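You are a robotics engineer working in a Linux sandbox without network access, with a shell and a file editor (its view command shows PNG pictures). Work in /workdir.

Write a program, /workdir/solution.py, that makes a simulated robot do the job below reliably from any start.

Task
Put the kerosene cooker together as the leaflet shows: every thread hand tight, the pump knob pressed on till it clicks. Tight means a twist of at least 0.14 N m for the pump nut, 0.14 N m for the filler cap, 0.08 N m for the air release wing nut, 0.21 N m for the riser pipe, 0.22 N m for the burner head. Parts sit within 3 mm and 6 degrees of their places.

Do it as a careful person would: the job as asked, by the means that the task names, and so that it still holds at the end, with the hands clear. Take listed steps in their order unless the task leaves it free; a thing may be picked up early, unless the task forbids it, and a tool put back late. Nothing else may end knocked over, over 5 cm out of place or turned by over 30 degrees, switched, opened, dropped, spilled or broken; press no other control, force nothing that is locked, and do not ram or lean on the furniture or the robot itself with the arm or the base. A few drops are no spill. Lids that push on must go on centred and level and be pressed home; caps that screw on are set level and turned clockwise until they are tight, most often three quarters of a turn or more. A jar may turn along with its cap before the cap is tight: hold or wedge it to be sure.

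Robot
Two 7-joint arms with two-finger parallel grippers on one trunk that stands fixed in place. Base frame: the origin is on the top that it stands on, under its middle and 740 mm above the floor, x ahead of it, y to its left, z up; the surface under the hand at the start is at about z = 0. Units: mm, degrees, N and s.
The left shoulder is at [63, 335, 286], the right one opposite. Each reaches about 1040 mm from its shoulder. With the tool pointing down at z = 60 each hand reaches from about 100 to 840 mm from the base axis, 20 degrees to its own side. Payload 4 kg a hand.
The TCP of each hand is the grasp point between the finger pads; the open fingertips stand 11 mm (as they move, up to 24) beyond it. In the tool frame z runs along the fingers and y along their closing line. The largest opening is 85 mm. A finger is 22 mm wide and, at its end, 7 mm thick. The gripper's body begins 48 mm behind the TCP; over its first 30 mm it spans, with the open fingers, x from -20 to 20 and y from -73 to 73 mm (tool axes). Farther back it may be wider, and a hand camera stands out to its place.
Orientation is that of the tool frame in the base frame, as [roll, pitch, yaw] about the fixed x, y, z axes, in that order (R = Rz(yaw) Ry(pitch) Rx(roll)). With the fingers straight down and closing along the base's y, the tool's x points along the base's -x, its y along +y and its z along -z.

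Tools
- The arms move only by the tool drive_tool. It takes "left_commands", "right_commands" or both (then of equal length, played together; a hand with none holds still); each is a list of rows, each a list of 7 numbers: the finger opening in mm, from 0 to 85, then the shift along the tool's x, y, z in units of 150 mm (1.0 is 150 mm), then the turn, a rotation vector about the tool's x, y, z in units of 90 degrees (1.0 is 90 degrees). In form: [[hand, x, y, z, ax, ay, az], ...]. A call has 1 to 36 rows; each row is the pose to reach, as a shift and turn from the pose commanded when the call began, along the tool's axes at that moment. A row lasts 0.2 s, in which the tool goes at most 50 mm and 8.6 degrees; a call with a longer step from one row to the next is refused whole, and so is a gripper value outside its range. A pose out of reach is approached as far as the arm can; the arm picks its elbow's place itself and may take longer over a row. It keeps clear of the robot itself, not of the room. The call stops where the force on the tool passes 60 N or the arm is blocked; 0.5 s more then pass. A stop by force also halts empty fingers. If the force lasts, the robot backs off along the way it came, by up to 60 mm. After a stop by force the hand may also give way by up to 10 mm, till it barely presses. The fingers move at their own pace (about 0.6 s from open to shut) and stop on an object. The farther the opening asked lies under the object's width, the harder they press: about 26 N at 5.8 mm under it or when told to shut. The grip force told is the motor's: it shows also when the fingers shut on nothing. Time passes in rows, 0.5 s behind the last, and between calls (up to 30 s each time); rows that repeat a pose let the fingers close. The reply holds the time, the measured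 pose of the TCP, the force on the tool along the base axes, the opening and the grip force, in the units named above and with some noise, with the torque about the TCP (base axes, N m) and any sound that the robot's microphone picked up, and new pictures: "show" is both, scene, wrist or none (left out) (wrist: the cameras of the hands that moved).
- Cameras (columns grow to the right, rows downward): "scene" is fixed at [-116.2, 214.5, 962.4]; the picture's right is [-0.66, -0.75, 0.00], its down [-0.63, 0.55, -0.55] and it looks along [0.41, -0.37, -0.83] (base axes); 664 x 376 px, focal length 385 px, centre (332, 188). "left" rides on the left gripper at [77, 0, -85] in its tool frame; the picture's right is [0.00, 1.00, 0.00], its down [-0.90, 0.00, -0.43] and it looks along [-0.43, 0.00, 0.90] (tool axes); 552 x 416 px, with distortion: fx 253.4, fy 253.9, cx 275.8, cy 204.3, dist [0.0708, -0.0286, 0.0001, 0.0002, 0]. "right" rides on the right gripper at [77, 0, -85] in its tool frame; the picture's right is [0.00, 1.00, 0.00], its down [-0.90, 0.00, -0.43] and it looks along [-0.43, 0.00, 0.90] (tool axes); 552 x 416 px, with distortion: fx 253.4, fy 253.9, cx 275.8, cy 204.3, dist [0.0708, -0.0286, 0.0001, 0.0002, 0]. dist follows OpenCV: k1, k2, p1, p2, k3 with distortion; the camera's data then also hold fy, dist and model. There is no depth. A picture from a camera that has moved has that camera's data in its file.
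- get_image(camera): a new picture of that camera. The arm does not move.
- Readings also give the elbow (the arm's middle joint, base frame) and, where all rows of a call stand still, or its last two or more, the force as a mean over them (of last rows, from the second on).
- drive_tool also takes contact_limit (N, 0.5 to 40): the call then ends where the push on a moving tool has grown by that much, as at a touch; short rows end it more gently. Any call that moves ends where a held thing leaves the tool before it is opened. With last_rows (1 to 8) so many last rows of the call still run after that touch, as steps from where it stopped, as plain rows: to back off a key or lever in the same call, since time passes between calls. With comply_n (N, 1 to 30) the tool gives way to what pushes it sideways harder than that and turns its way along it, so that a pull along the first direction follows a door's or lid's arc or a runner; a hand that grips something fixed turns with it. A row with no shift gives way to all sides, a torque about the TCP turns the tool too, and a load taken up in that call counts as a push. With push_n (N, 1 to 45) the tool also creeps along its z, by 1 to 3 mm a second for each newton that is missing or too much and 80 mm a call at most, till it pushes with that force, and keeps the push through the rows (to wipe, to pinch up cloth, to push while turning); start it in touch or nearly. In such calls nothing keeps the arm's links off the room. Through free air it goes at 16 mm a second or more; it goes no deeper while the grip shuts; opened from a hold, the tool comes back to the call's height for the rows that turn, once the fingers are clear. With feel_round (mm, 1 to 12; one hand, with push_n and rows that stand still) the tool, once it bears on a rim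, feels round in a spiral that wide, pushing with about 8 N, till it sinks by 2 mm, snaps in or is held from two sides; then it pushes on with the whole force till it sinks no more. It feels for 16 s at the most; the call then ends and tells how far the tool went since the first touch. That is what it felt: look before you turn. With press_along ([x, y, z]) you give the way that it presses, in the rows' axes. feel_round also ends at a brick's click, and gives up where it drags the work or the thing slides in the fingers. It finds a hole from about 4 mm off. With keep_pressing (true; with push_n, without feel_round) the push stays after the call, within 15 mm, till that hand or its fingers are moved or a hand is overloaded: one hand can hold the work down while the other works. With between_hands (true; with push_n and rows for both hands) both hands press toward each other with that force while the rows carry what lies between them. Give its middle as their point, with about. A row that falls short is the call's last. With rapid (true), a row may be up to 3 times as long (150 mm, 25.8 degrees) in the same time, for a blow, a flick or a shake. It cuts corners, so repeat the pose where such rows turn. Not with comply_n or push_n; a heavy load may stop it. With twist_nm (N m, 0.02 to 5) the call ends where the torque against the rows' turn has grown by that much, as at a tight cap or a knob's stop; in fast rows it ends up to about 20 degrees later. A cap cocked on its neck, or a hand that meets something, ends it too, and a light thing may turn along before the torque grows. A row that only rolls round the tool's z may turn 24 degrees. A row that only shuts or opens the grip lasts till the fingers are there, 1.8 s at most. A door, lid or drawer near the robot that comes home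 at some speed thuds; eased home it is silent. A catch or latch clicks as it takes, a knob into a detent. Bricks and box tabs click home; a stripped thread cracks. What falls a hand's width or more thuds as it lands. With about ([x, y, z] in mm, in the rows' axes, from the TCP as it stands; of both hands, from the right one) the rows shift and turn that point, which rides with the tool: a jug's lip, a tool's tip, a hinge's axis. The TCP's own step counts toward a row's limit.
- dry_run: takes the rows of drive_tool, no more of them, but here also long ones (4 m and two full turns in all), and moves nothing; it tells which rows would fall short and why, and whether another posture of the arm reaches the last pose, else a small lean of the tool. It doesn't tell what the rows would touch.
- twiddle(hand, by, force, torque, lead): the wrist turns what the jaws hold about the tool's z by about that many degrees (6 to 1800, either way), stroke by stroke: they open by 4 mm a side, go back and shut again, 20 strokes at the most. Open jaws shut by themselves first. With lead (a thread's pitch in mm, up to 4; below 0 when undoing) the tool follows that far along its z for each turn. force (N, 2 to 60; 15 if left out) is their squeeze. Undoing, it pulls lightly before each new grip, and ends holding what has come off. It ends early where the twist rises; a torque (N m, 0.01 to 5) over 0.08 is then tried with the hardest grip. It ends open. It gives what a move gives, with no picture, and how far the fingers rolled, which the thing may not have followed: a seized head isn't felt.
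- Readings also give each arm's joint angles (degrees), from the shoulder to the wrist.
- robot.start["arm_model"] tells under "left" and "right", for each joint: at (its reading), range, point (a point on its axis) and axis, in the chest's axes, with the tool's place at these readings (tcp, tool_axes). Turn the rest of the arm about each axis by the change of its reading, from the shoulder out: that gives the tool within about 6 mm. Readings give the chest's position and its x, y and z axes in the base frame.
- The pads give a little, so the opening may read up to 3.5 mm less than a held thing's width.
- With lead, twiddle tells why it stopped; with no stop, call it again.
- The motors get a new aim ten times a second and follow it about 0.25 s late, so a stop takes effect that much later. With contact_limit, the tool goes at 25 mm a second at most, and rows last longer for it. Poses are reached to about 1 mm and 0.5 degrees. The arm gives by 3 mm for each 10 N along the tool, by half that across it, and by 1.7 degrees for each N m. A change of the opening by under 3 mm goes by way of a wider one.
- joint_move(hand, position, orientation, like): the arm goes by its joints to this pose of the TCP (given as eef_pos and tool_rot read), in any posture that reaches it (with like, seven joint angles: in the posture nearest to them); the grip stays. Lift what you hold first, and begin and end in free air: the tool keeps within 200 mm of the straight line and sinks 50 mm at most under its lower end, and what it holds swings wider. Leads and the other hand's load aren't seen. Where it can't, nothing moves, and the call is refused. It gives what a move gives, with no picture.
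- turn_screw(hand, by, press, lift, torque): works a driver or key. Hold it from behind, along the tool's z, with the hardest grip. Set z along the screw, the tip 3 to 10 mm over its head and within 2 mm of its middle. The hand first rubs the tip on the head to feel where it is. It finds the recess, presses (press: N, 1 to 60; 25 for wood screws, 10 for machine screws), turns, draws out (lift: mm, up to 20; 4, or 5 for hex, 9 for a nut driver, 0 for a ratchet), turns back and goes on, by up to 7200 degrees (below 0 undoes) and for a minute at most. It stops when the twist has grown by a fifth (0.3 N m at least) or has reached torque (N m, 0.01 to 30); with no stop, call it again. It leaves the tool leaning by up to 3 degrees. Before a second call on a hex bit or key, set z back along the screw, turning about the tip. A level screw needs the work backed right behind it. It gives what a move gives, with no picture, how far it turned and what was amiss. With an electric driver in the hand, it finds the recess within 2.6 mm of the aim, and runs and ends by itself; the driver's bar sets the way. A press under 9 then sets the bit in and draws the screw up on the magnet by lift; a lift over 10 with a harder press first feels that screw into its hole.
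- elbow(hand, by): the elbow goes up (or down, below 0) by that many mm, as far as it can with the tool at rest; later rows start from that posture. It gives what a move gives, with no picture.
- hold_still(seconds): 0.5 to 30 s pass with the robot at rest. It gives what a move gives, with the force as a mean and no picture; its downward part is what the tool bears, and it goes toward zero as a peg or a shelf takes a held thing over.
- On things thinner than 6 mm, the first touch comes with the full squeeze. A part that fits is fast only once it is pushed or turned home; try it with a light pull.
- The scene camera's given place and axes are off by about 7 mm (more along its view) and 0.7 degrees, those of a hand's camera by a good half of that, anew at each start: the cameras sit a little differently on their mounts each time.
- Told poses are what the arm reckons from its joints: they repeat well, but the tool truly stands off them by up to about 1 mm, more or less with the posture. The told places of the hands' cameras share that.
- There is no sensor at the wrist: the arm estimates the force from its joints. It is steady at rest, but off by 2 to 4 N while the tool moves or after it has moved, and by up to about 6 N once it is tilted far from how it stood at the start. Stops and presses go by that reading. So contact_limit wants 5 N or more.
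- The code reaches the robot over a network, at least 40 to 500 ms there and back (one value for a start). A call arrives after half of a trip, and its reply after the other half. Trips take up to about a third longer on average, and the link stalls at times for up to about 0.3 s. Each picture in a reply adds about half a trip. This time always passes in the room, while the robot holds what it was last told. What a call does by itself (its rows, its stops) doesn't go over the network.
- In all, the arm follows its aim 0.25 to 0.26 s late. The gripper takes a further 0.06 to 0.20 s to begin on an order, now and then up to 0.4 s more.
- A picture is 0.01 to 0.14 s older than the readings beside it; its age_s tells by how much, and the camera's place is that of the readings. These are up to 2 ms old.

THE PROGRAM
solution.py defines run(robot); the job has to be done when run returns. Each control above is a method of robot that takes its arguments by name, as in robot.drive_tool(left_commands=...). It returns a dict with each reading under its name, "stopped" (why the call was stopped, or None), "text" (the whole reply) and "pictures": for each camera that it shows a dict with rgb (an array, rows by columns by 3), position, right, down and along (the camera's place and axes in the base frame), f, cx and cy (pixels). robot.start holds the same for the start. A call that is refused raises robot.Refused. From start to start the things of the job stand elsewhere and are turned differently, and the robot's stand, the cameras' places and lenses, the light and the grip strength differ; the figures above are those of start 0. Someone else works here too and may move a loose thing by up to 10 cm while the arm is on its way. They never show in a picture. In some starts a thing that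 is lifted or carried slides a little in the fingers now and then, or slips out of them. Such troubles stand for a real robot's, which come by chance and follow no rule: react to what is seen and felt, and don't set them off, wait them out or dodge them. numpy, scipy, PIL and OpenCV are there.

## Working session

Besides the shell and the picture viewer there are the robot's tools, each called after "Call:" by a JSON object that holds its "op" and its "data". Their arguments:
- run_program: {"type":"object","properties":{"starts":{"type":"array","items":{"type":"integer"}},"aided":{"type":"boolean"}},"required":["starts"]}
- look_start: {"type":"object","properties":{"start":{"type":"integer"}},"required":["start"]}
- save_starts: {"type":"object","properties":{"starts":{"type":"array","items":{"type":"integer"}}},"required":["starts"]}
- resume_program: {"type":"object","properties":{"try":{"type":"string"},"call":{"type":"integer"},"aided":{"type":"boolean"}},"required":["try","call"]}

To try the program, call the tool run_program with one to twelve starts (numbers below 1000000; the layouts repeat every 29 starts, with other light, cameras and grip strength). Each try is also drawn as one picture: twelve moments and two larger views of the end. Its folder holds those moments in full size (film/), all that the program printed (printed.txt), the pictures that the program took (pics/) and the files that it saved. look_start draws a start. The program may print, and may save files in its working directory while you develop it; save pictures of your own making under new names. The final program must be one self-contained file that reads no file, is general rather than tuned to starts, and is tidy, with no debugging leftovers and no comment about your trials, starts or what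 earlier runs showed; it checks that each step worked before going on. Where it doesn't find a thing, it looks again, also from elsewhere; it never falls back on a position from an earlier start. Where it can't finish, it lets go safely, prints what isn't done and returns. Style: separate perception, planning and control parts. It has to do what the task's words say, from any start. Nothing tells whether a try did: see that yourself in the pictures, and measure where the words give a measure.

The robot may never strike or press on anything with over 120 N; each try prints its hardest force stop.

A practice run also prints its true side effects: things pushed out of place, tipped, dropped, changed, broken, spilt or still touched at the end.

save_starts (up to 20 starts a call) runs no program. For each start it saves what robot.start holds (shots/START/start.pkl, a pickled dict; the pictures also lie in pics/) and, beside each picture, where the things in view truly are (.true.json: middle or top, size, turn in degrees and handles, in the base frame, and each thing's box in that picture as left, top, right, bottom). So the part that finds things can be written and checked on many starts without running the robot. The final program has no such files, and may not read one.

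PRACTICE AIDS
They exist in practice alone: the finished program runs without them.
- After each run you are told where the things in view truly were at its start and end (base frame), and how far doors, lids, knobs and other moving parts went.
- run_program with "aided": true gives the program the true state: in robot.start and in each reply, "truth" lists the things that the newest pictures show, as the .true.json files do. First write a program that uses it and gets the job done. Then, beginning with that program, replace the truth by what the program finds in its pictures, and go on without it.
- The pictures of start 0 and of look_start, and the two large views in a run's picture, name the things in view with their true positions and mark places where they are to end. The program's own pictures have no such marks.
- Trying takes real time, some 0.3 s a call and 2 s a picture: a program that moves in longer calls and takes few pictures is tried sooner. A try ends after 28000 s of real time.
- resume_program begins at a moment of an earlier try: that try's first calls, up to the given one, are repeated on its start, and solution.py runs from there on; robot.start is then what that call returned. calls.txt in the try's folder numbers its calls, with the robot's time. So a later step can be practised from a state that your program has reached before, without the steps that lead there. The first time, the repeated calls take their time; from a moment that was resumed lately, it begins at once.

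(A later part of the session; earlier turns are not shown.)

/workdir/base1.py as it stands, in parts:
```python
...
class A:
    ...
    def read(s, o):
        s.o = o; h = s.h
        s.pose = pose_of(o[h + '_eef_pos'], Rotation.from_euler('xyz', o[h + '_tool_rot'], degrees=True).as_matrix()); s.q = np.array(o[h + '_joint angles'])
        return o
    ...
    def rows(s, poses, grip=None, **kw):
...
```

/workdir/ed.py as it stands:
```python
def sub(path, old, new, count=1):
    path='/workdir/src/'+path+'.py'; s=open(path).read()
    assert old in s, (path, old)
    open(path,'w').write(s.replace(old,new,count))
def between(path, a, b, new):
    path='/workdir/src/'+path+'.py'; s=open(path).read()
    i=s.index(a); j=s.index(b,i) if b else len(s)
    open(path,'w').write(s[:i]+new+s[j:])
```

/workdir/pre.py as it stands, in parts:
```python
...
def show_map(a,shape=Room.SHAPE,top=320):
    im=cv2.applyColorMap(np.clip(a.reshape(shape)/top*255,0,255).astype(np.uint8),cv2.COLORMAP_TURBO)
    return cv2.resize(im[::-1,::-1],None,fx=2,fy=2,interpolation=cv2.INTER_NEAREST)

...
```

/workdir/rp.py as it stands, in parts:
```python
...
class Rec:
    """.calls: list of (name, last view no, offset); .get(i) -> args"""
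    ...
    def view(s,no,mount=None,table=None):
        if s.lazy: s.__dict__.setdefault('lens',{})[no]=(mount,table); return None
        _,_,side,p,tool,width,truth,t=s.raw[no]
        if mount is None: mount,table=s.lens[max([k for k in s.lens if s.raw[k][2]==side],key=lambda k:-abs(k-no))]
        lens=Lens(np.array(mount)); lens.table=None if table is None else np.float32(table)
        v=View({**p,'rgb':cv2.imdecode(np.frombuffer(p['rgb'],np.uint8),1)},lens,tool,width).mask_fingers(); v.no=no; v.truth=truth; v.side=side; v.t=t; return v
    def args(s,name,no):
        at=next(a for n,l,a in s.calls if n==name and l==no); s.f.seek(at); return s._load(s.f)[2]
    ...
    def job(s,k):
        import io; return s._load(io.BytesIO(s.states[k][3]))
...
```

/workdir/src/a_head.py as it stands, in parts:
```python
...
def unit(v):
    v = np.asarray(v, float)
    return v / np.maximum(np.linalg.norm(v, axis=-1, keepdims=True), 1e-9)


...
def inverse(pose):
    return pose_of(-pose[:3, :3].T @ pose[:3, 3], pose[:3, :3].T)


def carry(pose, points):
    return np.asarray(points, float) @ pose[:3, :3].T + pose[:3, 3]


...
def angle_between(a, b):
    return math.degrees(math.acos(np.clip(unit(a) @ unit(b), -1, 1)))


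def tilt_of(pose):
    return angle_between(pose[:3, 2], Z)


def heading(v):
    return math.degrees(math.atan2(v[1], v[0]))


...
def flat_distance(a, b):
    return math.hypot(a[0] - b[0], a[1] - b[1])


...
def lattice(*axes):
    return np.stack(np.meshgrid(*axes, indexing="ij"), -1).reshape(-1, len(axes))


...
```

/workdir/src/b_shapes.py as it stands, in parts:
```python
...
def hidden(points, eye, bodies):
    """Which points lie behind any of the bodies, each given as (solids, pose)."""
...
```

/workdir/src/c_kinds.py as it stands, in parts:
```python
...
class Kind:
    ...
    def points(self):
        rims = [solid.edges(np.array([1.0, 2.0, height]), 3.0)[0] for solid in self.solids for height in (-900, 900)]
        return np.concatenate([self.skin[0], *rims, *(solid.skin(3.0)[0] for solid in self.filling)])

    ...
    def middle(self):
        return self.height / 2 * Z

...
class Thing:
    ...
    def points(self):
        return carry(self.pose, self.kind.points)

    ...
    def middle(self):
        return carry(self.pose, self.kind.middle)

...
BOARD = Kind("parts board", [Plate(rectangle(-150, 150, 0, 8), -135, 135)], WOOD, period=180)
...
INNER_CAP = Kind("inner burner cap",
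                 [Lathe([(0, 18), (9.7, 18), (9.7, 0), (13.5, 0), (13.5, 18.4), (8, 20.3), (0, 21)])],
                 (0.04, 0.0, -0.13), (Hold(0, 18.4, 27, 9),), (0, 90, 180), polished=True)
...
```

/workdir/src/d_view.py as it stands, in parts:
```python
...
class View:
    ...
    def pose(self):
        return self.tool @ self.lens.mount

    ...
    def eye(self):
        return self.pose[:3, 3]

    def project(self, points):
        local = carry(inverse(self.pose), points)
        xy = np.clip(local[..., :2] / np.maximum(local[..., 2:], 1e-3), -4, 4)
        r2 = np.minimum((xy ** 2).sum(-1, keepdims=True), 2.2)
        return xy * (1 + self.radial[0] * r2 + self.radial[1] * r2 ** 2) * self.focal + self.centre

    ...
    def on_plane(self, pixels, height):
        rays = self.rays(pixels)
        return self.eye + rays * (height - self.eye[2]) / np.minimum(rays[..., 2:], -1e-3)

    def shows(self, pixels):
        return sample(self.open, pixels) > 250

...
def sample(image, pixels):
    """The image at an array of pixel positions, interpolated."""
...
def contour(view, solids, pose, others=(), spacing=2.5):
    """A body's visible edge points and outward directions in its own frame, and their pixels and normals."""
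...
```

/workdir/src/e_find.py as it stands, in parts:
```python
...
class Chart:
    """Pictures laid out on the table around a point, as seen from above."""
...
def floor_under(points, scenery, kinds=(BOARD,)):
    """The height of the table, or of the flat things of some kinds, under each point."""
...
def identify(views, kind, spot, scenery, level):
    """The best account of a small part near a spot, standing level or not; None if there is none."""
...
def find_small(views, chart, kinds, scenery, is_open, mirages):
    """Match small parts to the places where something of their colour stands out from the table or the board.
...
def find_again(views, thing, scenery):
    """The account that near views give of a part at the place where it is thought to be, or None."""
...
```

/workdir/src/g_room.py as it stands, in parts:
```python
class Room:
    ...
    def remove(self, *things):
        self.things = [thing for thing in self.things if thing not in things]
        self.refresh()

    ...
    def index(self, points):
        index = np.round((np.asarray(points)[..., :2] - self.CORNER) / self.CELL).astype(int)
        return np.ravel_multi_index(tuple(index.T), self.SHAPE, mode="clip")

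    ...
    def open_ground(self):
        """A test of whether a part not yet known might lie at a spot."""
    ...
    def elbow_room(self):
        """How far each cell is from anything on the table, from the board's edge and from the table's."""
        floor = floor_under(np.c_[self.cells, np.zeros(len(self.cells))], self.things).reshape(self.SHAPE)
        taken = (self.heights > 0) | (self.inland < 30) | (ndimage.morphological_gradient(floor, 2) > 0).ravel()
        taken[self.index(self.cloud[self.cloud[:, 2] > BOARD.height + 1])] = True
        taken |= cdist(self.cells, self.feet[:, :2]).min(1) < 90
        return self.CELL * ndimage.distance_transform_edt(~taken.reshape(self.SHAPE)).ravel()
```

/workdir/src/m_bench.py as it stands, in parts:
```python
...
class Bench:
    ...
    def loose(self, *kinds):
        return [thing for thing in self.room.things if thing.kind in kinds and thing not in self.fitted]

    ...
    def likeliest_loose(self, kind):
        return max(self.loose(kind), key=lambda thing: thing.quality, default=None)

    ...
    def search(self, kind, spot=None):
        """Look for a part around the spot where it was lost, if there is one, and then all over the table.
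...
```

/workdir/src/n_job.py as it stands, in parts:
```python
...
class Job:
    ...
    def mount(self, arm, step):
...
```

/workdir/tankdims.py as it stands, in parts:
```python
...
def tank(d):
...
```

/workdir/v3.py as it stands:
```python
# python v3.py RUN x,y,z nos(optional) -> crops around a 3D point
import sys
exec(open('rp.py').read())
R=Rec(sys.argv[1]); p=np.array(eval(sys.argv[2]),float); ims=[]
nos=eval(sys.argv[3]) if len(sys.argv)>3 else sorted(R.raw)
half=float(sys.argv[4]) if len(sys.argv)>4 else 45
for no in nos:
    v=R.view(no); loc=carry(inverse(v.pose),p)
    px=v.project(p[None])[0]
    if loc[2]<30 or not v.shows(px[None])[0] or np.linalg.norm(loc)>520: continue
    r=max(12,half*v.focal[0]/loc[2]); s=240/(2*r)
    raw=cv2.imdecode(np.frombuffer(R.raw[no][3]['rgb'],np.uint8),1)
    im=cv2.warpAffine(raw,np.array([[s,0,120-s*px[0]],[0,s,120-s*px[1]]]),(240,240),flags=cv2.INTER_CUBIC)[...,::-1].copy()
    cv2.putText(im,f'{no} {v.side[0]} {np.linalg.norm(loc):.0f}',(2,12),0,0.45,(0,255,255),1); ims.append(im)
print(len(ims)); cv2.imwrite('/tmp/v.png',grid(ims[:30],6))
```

View /tmp/v.png

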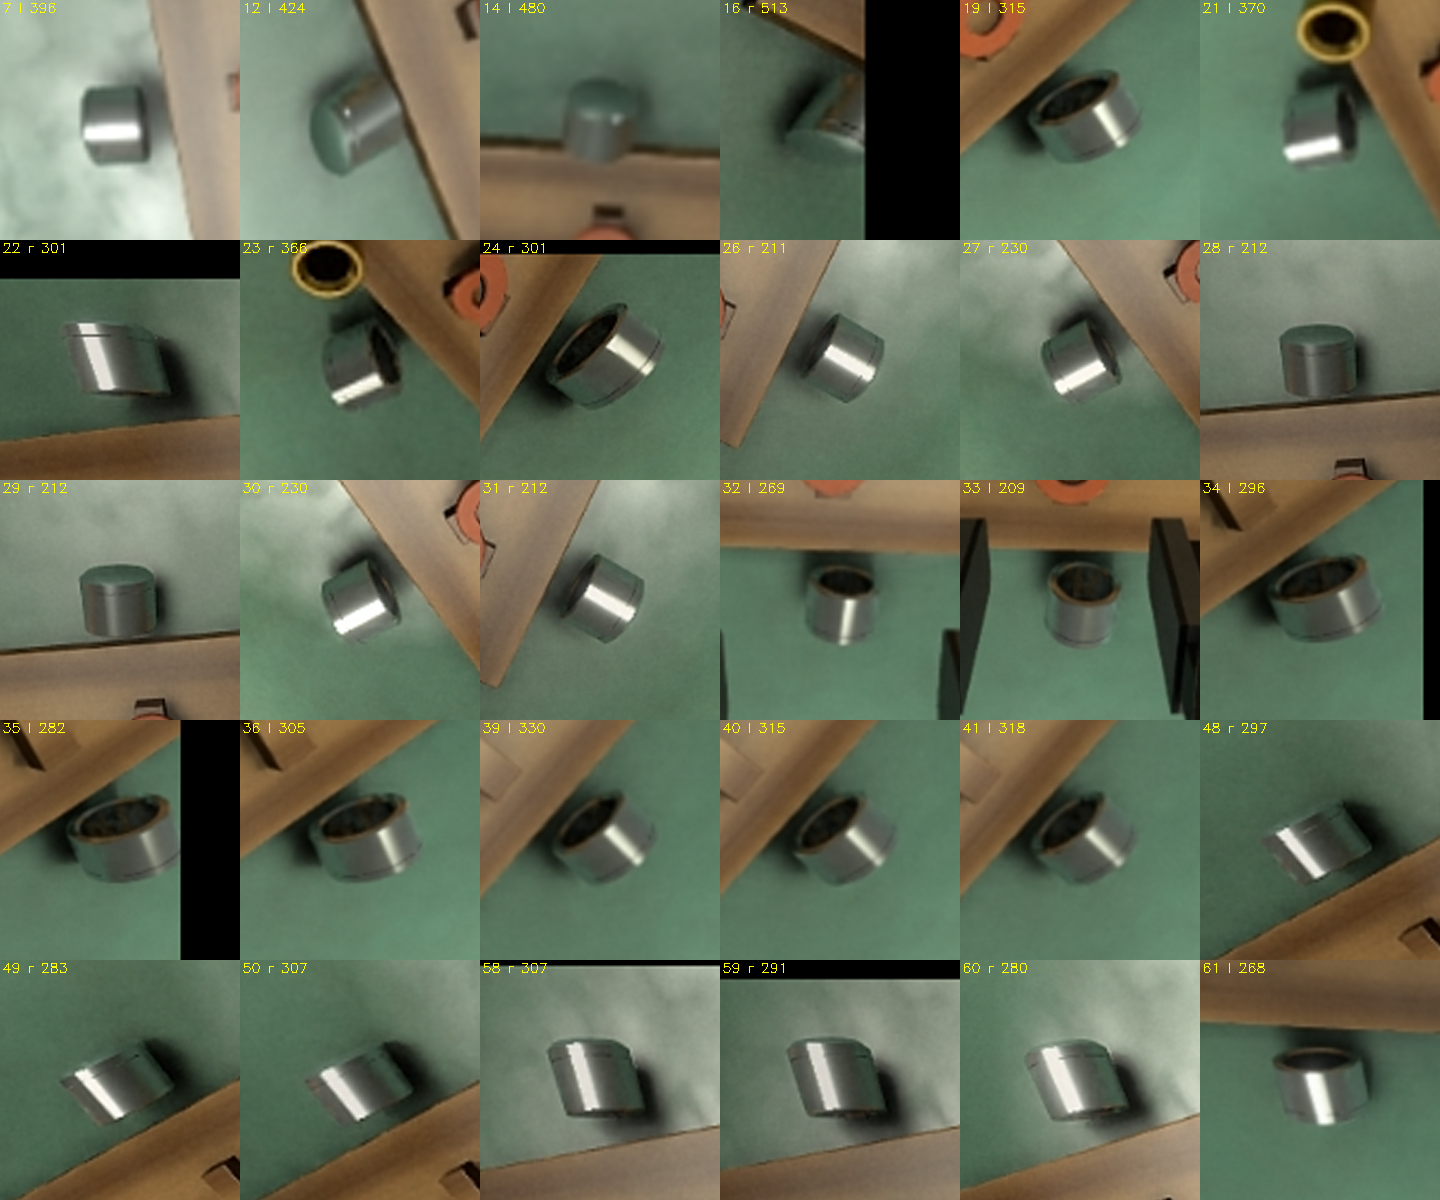

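```bash
cd /workdir; python v3.py 025_start103 160,-293,16 "range(0,100)"; cp /tmp/v.png /tmp/v1.png; python v3.py 025_start104 489,-97,13 "range(111,165)"; cat c1.py; echo ----; cat c6.py; ls runs | tr '\n' ' '
```

```text
31
17
exec(open('rp.py').read())
import sys,glob,os
LOG=[]; _ap=appraise
def samples(view,kind,pose):
    (points, normals), eye, body = [values[::2] for values in kind.skin], carry(inverse(pose), view.eye), [(kind.solids, np.eye(4))]
    sight = unit(eye - points); facing = (sight * normals).sum(1, keepdims=True)
    vis=(facing[:, 0] > 0.2)& ~hidden(points + 0.3 * normals, eye, body); up=((2 * facing * normals - sight) @ pose[2, :3])[vis]
    rim, outward = contour(view, kind.solids, pose, spacing=2)[:2]
    halo = rim + (2 + 2 * np.linalg.norm(eye) / view.focal[0]) * outward
    halo = halo[~hidden(halo + 40 * unit(halo - eye), eye, body)]
    f=lambda c:(lambda px:np.c_[sample(view.colour,px),sample(view.rgb,px).min(1),view.shows(px)])(view.project(carry(pose,c)))
    return f(points[vis]),up,facing[vis,0],f(halo),np.linalg.norm(eye)
def appraise(views,kind,pose,scenery,slack,**o):
    t=_ap(views,kind,pose,scenery,slack,**o)
    if kind is INNER_CAP and t.edges>20:
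        sh=np.mean([sheen_match(v,kind,t.pose,t.pose[None])[0] for v in views]); col=0.3+1.3*sh
        LOG.append((t,t.quality/col if abs(col)>1e-3 else 0,[samples(v,kind,t.pose) for v in views]))
    return t
def dump(run,tag,T,rows):
    tr=[x for x in T if x['name']==INNER_CAP.name]
    for t,edge,s in LOG:
        if edge<0.25: continue
        d=np.linalg.norm(t.middle-tr[0]['centre']) if tr else 999; dt=abs(tilt_of(t.pose)-tr[0]['tilt']) if tr else 0
        rows.append(dict(run=run,tag=tag,d=d,dt=dt,q=t.quality,edge=edge,n=t.edges,tilt=tilt_of(t.pose),mid=t.middle,axis=t.pose[:3,2],s=s))
    LOG.clear()
for run in sys.argv[1:]:
    R=Rec(run); rows=[]
    k=min(R.states,key=lambda k:R.states[k][2]); job=R.job(k); b=job.bench; room=b.room
    first=min([l for n,l,a in R.calls if n=='find_again'] or [30])
    views=[R.view(n,b.arms[R.raw[n][2]=='right'].lens.mount.tolist(),b.arms[R.raw[n][2]=='right'].lens.table.tolist()) for n in range(first)]
    T=truths(views); room.remove(*b.loose(INNER_CAP)); tr=[t for t in T if t['name']==INNER_CAP.name]; og=room.open_ground()
    find_small(views,Chart(views,b.tank.middle,700),[INNER_CAP],room.things,lambda s:og(s) and all(flat_distance(s,t['centre'])>40 for t in tr),[])
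    if tr:
        for lv in (0,1): identify(views,INNER_CAP,np.array(tr[0]['centre']),room.things,lv)
    dump(run,'far',T,rows)
    for no in sorted(set(R.nos('find_again'))):
        try: vs,thing,sc=R.args('find_again',no)
        except Exception as e: continue
        if thing.kind is INNER_CAP and isinstance(vs,(list,tuple)):
            find_again(vs,thing,sc); dump(run,f'near{no}',vs[-1].truth or [],rows)
    pickle.dump(rows,open(f'c1_{run}.pkl','wb')); print(run,len(rows),flush=True)
----
exec(open('rp.py').read())
import sys
for run in sys.argv[1:]:
    R=Rec(run); out=[]
    for no in sorted(set(R.nos('find_again'))):
        vs,thing,sc=R.args('find_again',no)
        if thing.kind is INNER_CAP and isinstance(vs,(list,tuple)):
            t=find_again(vs,thing,sc); tr=true_near(vs[-1],INNER_CAP,t.middle); d=np.linalg.norm(t.middle-tr['centre']) if tr else 999
            out.append(f"{no}:{len(vs)}v q{t.quality:.2f} "+(f"d{d:.0f} t{tilt_of(t.pose):.0f}/{tr['tilt']}" if d<40 else 'MIRAGE'))
    print(run,' | '.join(out),flush=True)
003_start17 004_start17 005_start17 006_start20 007_start12 007_start14 007_start4 007_start9 008_start20 009_start14 010_start14 011_start14 012_start14 013_start4 014_start0 014_start18 014_start21 014_start9 015_start0 015_start18 015_start21 015_start9 016_start0 016_start18 016_start2 016_start21 016_start24 016_start3 016_start4 016_start9 017_start14 017_start9 018_start0 018_start14 018_start18 018_start3 018_start4 018_start9 019_start0 019_start1 019_start16 019_start21 019_start25 019_start3 019_start4 019_start7 019_start9 020_start1 020_start10 020_start11 020_start12 020_start16 020_start17 020_start2 020_start25 020_start5 020_start6 020_start7 020_start8 021_start0 022_start32 022_start34 022_start35 022_start36 022_start40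 022_start42 022_start44 022_start48 022_start49 022_start51 022_start53 022_start56 023_start42 023_start56 023_start63 023_start64 023_start65 023_start68 023_start69 023_start72 023_start76 023_start81 023_start84 023_start86 024_start42 024_start56 024_start63 024_start64 024_start65 024_start68 024_start69 024_start72 024_start76 024_start81 024_start84 024_start86 025_start100 025_start101 025_start102 025_start103 025_start104 025_start105 025_start106 025_start107 025_start108 025_start109 025_start110 025_start111 
```

View /tmp/v1.png

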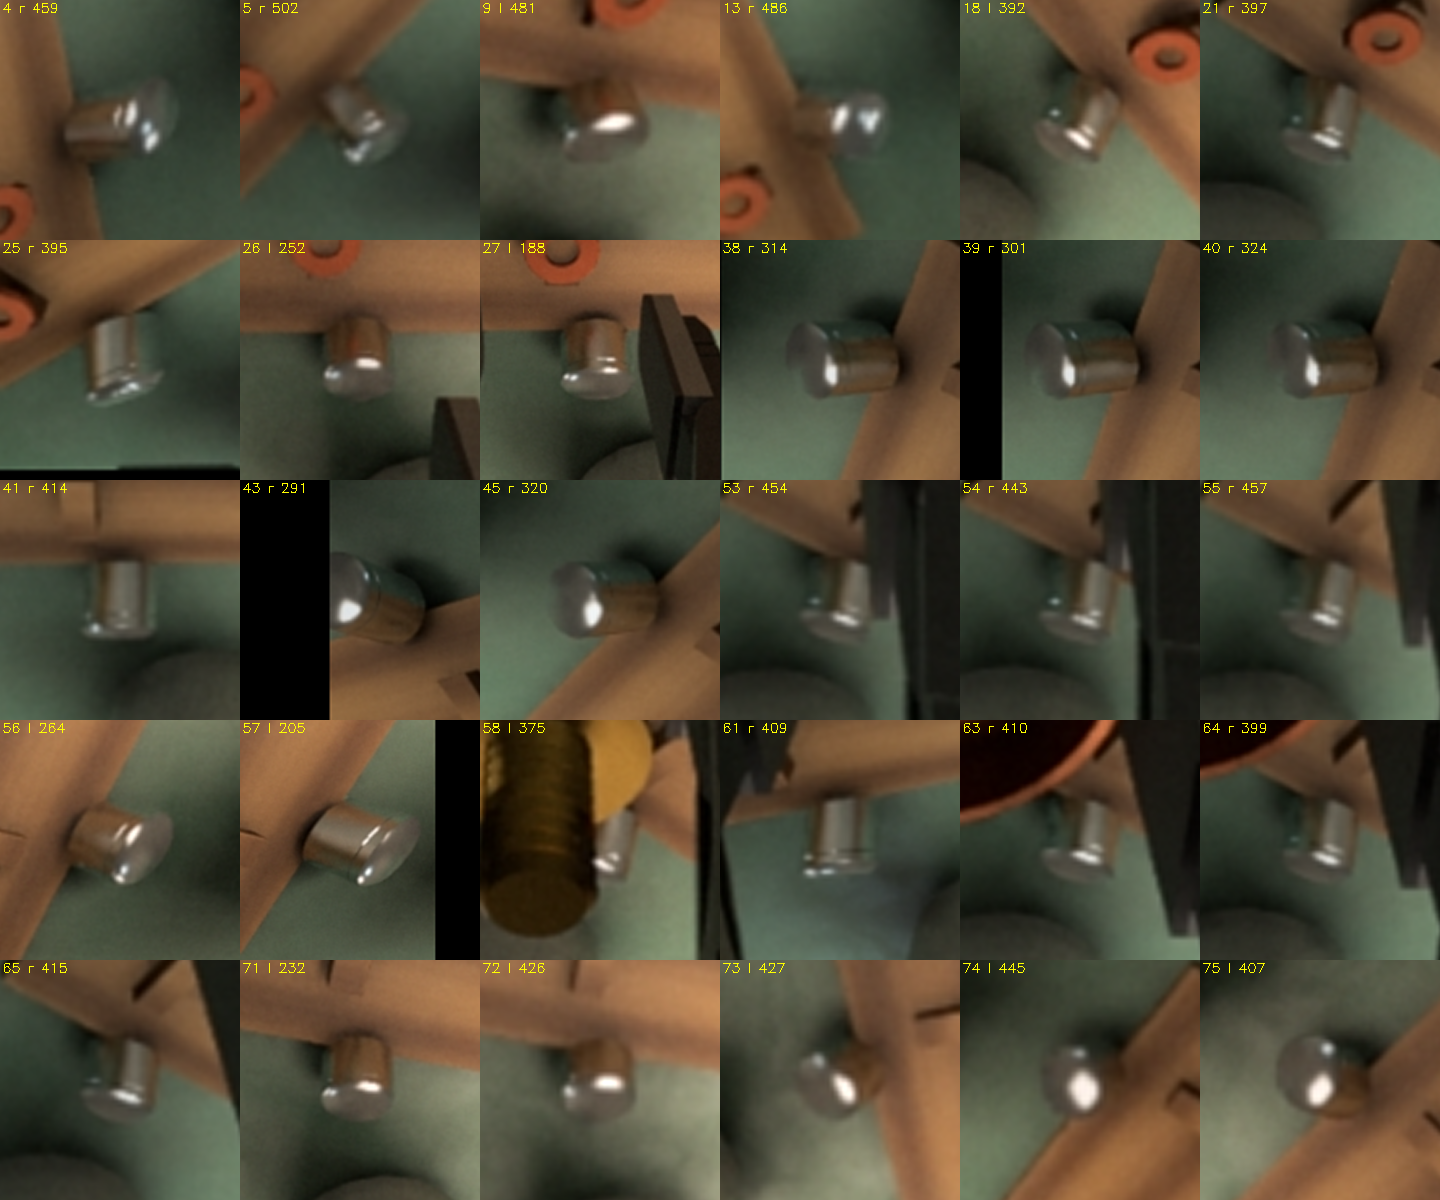

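View /tmp/v.png

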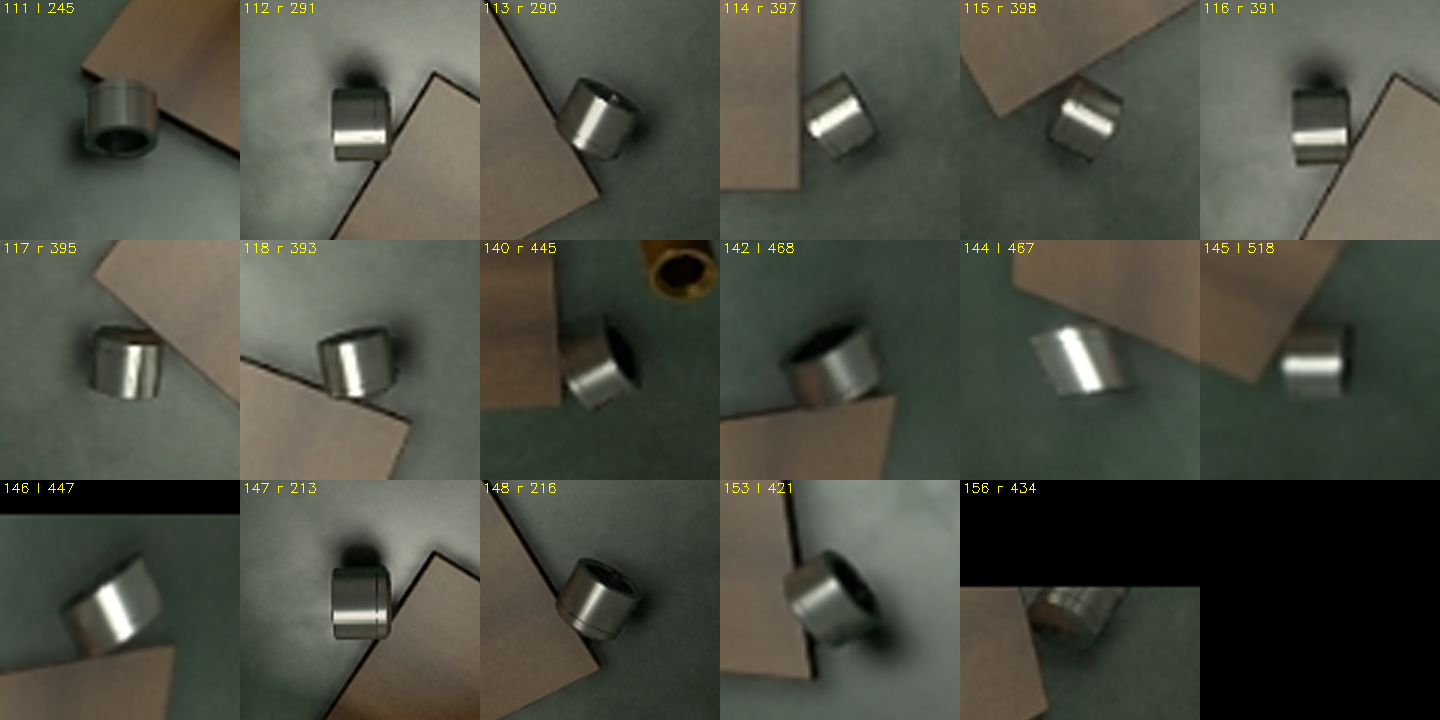

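```bash
cd /workdir; ls runs/025_start104 runs/025_start104/pics | head -20; sed -n 1,75p runs/025_start104/log.txt | grep -v went | cut -c1-200; cat > d1.py <<'EOF'
exec(open('rp.py').read())
R=Rec('025_start104'); job=R.job(9); room=job.bench.room
for t in room.things: print(t.kind.name,t.middle,round(t.quality,2),round(heading(t.pose[:3,0])))
e=room.elbow_room(); print(e[room.index(np.array([490,-100,0]))])
cv2.imwrite('/tmp/v.png',show_map(e,top=100))
EOF
python d1.py
```

```text
runs/025_start104:
calls.txt
film
film.png
log.txt
pics
printed.txt
rec.pkl
solution.py

runs/025_start104/pics:
000_left.json
000_left.png
000_right.json
000_right.png
000_scene.json
000_scene.png
002_left.json
002_left.png
004_left.json
   0.0 #0 pid 21064 /workdir/runs/025_start104 02:07:38
  75.1 #26   large tank q0.60 n2287 [320.8  -1.5  56.5] t0.0 3.0s
 159.0 #51   large rts board q0.71 n1214 [ 361.4 -242.1    4. ] t0.0 1.1s
 159.0 #51   large od holder q0.60 n1009 [253.1 286.7  20. ] t0.0 1.2s
 159.0 #51   rods ['p plunger q0.37 n138 [250.6 182.1  46. ] t1.6', 'ooker leg q0.42 n345 [251.2 234.6 105.5] t0.2', 'ooker leg q0.47 n339 [252.9 288.1 105.5] t0.6', 'ooker leg q0.48 n78 [253.1 339.1 
 159.0 #51   large n support q0.57 n3056 [424.8 251.1  11. ] t0.0 1.7s
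 219.4 #65   large rts board q0.66 n1220 [ 360.5 -243.6    4. ] t0.0 1.5s
 219.4 #65   large od holder q0.64 n1010 [253.7 286.3  20. ] t0.0 1.8s
 219.4 #65   rods ['p plunger q0.39 n137 [250.8 182.2  46. ] t0.8', 'ooker leg q0.43 n345 [251.5 234.5 105.5] t0.1', 'ooker leg q0.47 n336 [252.8 286.1 105.6] t0.4', 'ooker leg q0.48 n78 [253.5 338.4 
 219.4 #65   large n support q0.57 n3053 [424.9 250.7  11. ] t0.0 3.2s
 219.4 #65   small 53.3s 
      iller cap q0.70 n270 [ 474.5 -144.9   16.5] t0.0 
      pump nut q0.68 n194 [ 374.4 -304.    15.6] t0.0 
      ming dish q0.66 n437 [ 481.7 -436.     6.4] t0.0 
      pump knob q0.63 n176 [ 170.9 -288.2   12.5] t0.0 
      re washer q0.62 n212 [ 254.3 -151.    17.5] t0.0 
      iser pipe q0.62 n325 [ 484.1 -374.1   39.6] t0.0 
       wing nut q0.59 n161 [ 445.2 -299.4   22. ] t0.0 
      urner cap q0.47 n212 [99.6 62.1 14.6] t0.0 
      rner head q0.40 n495 [ 139.4 -424.5   26.3] t0.0 
      urner cap q0.37 n263 [ 195.1 -153.1   14.6] t87.2
 255.3 #68   find_again v25 urner cap q0.72 n76 [100.5  62.7  14.6] t0.0 moved [ 1.   0.5 -0. ]  0.1s
 255.3 #68   scrutiny urner cap q0.47 n212 [99.6 62.1 14.6] t0.0 -> urner cap q0.72 n76 [100.5  62.7  14.6] t0.0 1 
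 255.3 #68   scrutiny rner head q0.40 n495 [ 139.4 -424.5   26.3] t0.0 -> rner head q0.40 n495 [ 139.4 -424.5   26.3] t0.0 0 
 258.6 #70   find_again v26 urner cap q0.37 n116 [ 194.8 -153.4   13.3] t90.9 moved [-0.2 -0.3 -1.3]  0.6s
 267.3 #72   find_again v27 urner cap q0.33 n227 [ 194.8 -153.5   14.3] t88.2 moved [-0.3 -0.5 -0.4]  1.1s
 276.3 #74   find_again v28 urner cap q0.30 n303 [ 194.6 -153.4   13.6] t88.5 moved [-0.5 -0.3 -1.1]  1.5s
 276.3 #74   scrutiny urner cap q0.37 n263 [ 195.1 -153.1   14.6] t87.2 -> None None 
 276.3 #74   small 12.5s 
      urner cap q0.26 n263 [ 195.1 -153.1   14.6] t87.2
 292.1 #76   find_again v29 urner cap q0.20 n79 [ 194.5 -153.2   13.5] t87.8 moved [-0.5 -0.1 -1.2]  0.6s
 300.5 #78   find_again v30 urner cap q0.26 n188 [ 194.5 -153.3   13.7] t87.5 moved [-0.6 -0.2 -0.9]  1.0s
 309.2 #80   find_again v31 urner cap q0.32 n255 [ 197.3 -153.7   12.8] t93.4 moved [ 2.2 -0.6 -1.8]  1.6s
 309.2 #80   scrutiny urner cap q0.26 n263 [ 195.1 -153.1   14.6] t87.2 -> None None 
 309.2 #80   small 11.4s
 309.2 #80 == fibre washer cpu 109 mem 381 02:18:16
 309.2 #80   plan ('L', np.float64(2.2), 'lean 0', None) 0.9s
 338.9 #85   find_again v32 re washer q0.62 n68 [ 253.7 -151.1   17.5] t0.0 moved [-0.6 -0.   0. ]  0.1s
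 338.9 #85   followed re washer q0.62 n68 [ 253.7 -151.1   17.5] t0.0 1
 341.2 #87   find_again v33 re washer q0.69 n166 [ 254.  -150.7   17.5] t0.0 moved [0.3 0.3 0. ]  0.1s
 341.2 #87   followed re washer q0.69 n166 [ 254.  -150.7   17.5] t0.0 2
 344.1 #88   probe 10 False left 0.5 part  [2.8, 0.0, 0.4]
tank [319.5   -3.99  56.61] 0.6 -94
parts board [ 360.46 -243.62    4.  ] 0.66 -2
rod holder [253.73 286.31  20.  ] 0.64 89
cooker leg [251.48 234.46 105.47] 0.43 0
cooker leg [252.75 286.08 105.55] 0.47 0
cooker leg [253.49 338.4  105.49] 0.48 0
cooker leg [257.58 389.76 105.5 ] 0.51 0
pan support [424.93 250.72  11.  ] 0.57 -8
washer's stand [ 254.29 -151.03   12.  ] 1.0 -2
outer burner cap [100.54  62.67  14.63] 0.72 0
fibre washer [318.88  -4.33  87.85] 0.52 -94
pump plunger [316.05 -57.86 118.13] 0.54 -94
air release wing nut [263.67  -0.57 100.04] 0.63 -31
filler cap [322.79  50.01  94.66] 0.74 -94
pump nut [316.42 -57.87 111.07] 0.64 -94
pump knob [316.07 -57.77 161.1 ] 0.5 -94
riser pipe [319.4   -3.46 121.41] 0.61 -94
priming dish [319.42  -3.98 145.69] 0.46 -94
burner head [319.79  -3.94 167.57] 0.75 -94
100.4987562112089
```

```bash
cd /workdir; cat >> d1.py <<'EOF'
floor = floor_under(np.c_[room.cells, np.zeros(len(room.cells))], room.things).reshape(room.SHAPE)
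print(floor.max(), (floor>0).sum(), (ndimage.morphological_gradient(floor, 2) > 0).sum(), BOARD.height)
b=[t for t in room.things if t.kind is BOARD][0]; print(b.pose)
EOF
python d1.py | tail -6
```

```text
100.4987562112089
8.0 810 118 8.0
[[   1.      0.04    0.    360.46]
 [  -0.04    1.      0.   -243.62]
 [  -0.     -0.      1.     -0.  ]
 [   0.      0.      0.      1.  ]]
```

View /tmp/v.png

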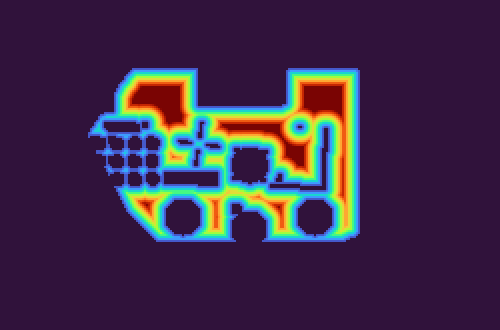

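```bash
cd /workdir; python - <<'EOF'
from ed import *
sub('g_room','morphological_gradient(floor, 2)','morphological_gradient(floor, 3)')
EOF
cat > c7.py <<'EOF'
exec(open('rp.py').read())
import sys,glob,os,re
LOG=[]; _rf=refine
def samples(view,kind,pose):
    (points, normals), eye, body = [values[::2] for values in kind.skin], carry(inverse(pose), view.eye), [(kind.solids, np.eye(4))]
    sight = unit(eye - points); facing = (sight * normals).sum(1, keepdims=True)
    vis=(facing[:, 0] > 0.2)& ~hidden(points + 0.3 * normals, eye, body); up=((2 * facing * normals - sight) @ pose[2, :3])[vis]
    inner=((points[:,:2]*normals[:,:2]).sum(1)<-1)|((normals[:,2]<-0.9)&(points[:,2]>5))
    rim, outward = contour(view, kind.solids, pose, spacing=2)[:2]
    halo = rim + (2 + 2 * np.linalg.norm(eye) / view.focal[0]) * outward
    halo = halo[~hidden(halo + 40 * unit(halo - eye), eye, body)]
    f=lambda c:(lambda px:np.float32(np.c_[sample(view.colour,px),sample(view.rgb,px).min(1),view.shows(px)]))(view.project(carry(pose,c)))
    return f(points[vis]),up,facing[vis,0],f(halo),np.linalg.norm(eye),inner[vis]
def refine(views,kind,*a,**o):
    pose,fit=_rf(views,kind,*a,**o); edge=fit.support*fit.count/(fit.count+15)
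    if kind is INNER_CAP and fit.count>20 and edge>0.22: LOG.append((pose,edge,fit.count,[v.no for v in views],[samples(v,kind,pose) for v in views]))
    return pose,fit
def dump(tag):
    for pose,edge,n,nos,s in LOG:
        mid=carry(pose,INNER_CAP.middle)
        rows.append(dict(run=run,tag=tag,d=np.linalg.norm(mid-true.middle),dt=angle_between(pose[:3,2],true.pose[:3,2]),edge=edge,n=n,tilt=tilt_of(pose),ttilt=tilt_of(true.pose),mid=mid,pose=pose,nos=nos,s=s))
    LOG.clear()
for run in sys.argv[1:]:
  try:
    log=open(f'runs/{run}/log.txt').read(); R=Rec(run); rows=[]; b=R.job(0).bench; room=b.room
    V=lambda n:R.view(n,b.arms[R.raw[n][2]=='right'].lens.mount.tolist(),b.arms[R.raw[n][2]=='right'].lens.table.tolist())
    part=log[log.index('== inner'):]; m=re.search('lifted',part)
    if m: last=int(re.findall(r'find_again v(\d+)',part[:m.start()])[-1]); true=find_again(*R.args('find_again',last))
    else: true=b.loose(INNER_CAP)[0]; last=71
    LOG.clear(); first=min(R.nos('find_again')); views=[V(n) for n in range(first)]
    early=b.likeliest_loose(INNER_CAP); moved=early and np.linalg.norm(early.middle-true.middle)>6 and early.quality>0.45
    if moved: true=early; last=first
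    room.remove(*b.loose(INNER_CAP)); og=room.open_ground(); away=lambda s:og(s) and flat_distance(s,true.middle)>40
    find_small(views,Chart(views,b.tank.middle,700),[INNER_CAP],room.things,away,[]); dump('far')
    for lv in (0,1): identify(views,INNER_CAP,true.middle,room.things,lv)
    dump('far')
    near=[]
    for n in range(first,last+1):
        v=V(n); px=v.project(true.middle[None]+lattice([-15,15],[-15,15],[0])); loc=carry(inverse(v.pose),true.middle)
        if loc[2]>0.75*np.linalg.norm(loc) and v.shows(px).all() and np.linalg.norm(loc)<300 and not hidden(true.middle[None],v.eye,[t.body for t in room.things]).any(): near.append(v)
    sets=[[v] for v in near[-8:]]+([near[-2:]] if len(near)>1 else [])+([near[:3]] if len(near)>2 else [])
    for vs in sets:
        for lv in (0,1): identify(vs,INNER_CAP,true.middle,room.things,lv)
        dump('near')
    # near negatives
    nos=sorted(set(R.nos('find_again'))); pairs=[(a,c) for a,c in zip(nos,nos[1:]) if c==a+1 and c<last-2]
    for a,c in pairs[::max(1,len(pairs)//4)][:4]:
        vs=[V(a),V(c)]; mid=vs[0].on_plane(np.array([[276,200.]]),0)[0]
        find_small(vs,Chart(vs,mid,170),[INNER_CAP],room.things,away,[]); dump('near')
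    for no in nos:
        vs,thing,sc=R.args('find_again',no)
        if thing.kind is INNER_CAP and flat_distance(thing.middle,true.middle)>40 and no<last: find_again(vs,thing,sc); dump('near')
    pickle.dump(rows,open(f'tmp/c7_{run}.pkl','wb')); print(run,len(rows),len(near),true.middle,round(tilt_of(true.pose)),'moved' if moved else '',flush=True)
  except Exception as e:
    import traceback; print(run,'ERR',traceback.format_exc()[-300:],flush=True)
EOF
A="025_start103 025_start104 022_start32 022_start36 022_start56 024_start56 023_start65 020_start16 020_start17 020_start7 019_start3 019_start7 019_start16 025_start100 025_start101 025_start102"; B="025_start105 025_start106 025_start107 025_start108 025_start109 025_start110 025_start111 024_start63 024_start64 024_start68 024_start72 024_start81 024_start84 024_start86 022_start34 022_start40 022_start44 022_start48"; nohup python c7.py $A > c7a.log 2>&1 & nohup python c7.py $B > c7b.log 2>&1 & sleep 120; cat c7a.log c7b.log
```

```text
025_start103 67 3 [ 159.03 -292.67   15.9 ] 27 
025_start104 122 17 [ 197.26 -153.72   13.81] 95 
022_start32 ERR Traceback (most recent call last):
  File "/workdir/c7.py", line 27, in <module>
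    part=log[log.index('== inner'):]; m=re.search('lifted',part)
             ~~~~~~~~~^^^^^^^^^^^^
ValueError: substring not found

022_start36 97 6 [ 105.44 -575.22   13.07] 87 
022_start56 ERR Traceback (most recent call last):
  File "/workdir/c7.py", line 29, in <module>
    else: true=b.loose(INNER_CAP)[0]; last=71
               ~~~~~~~~~~~~~~~~~~^^^
IndexError: list index out of range

025_start105 68 2 [ 430.01 -705.63   18.47] 0 
025_start106 87 4 [ 547.78 -222.69   10.6 ] 0 
025_start107 77 2 [ 82.22 -74.76  10.47] 0 
```

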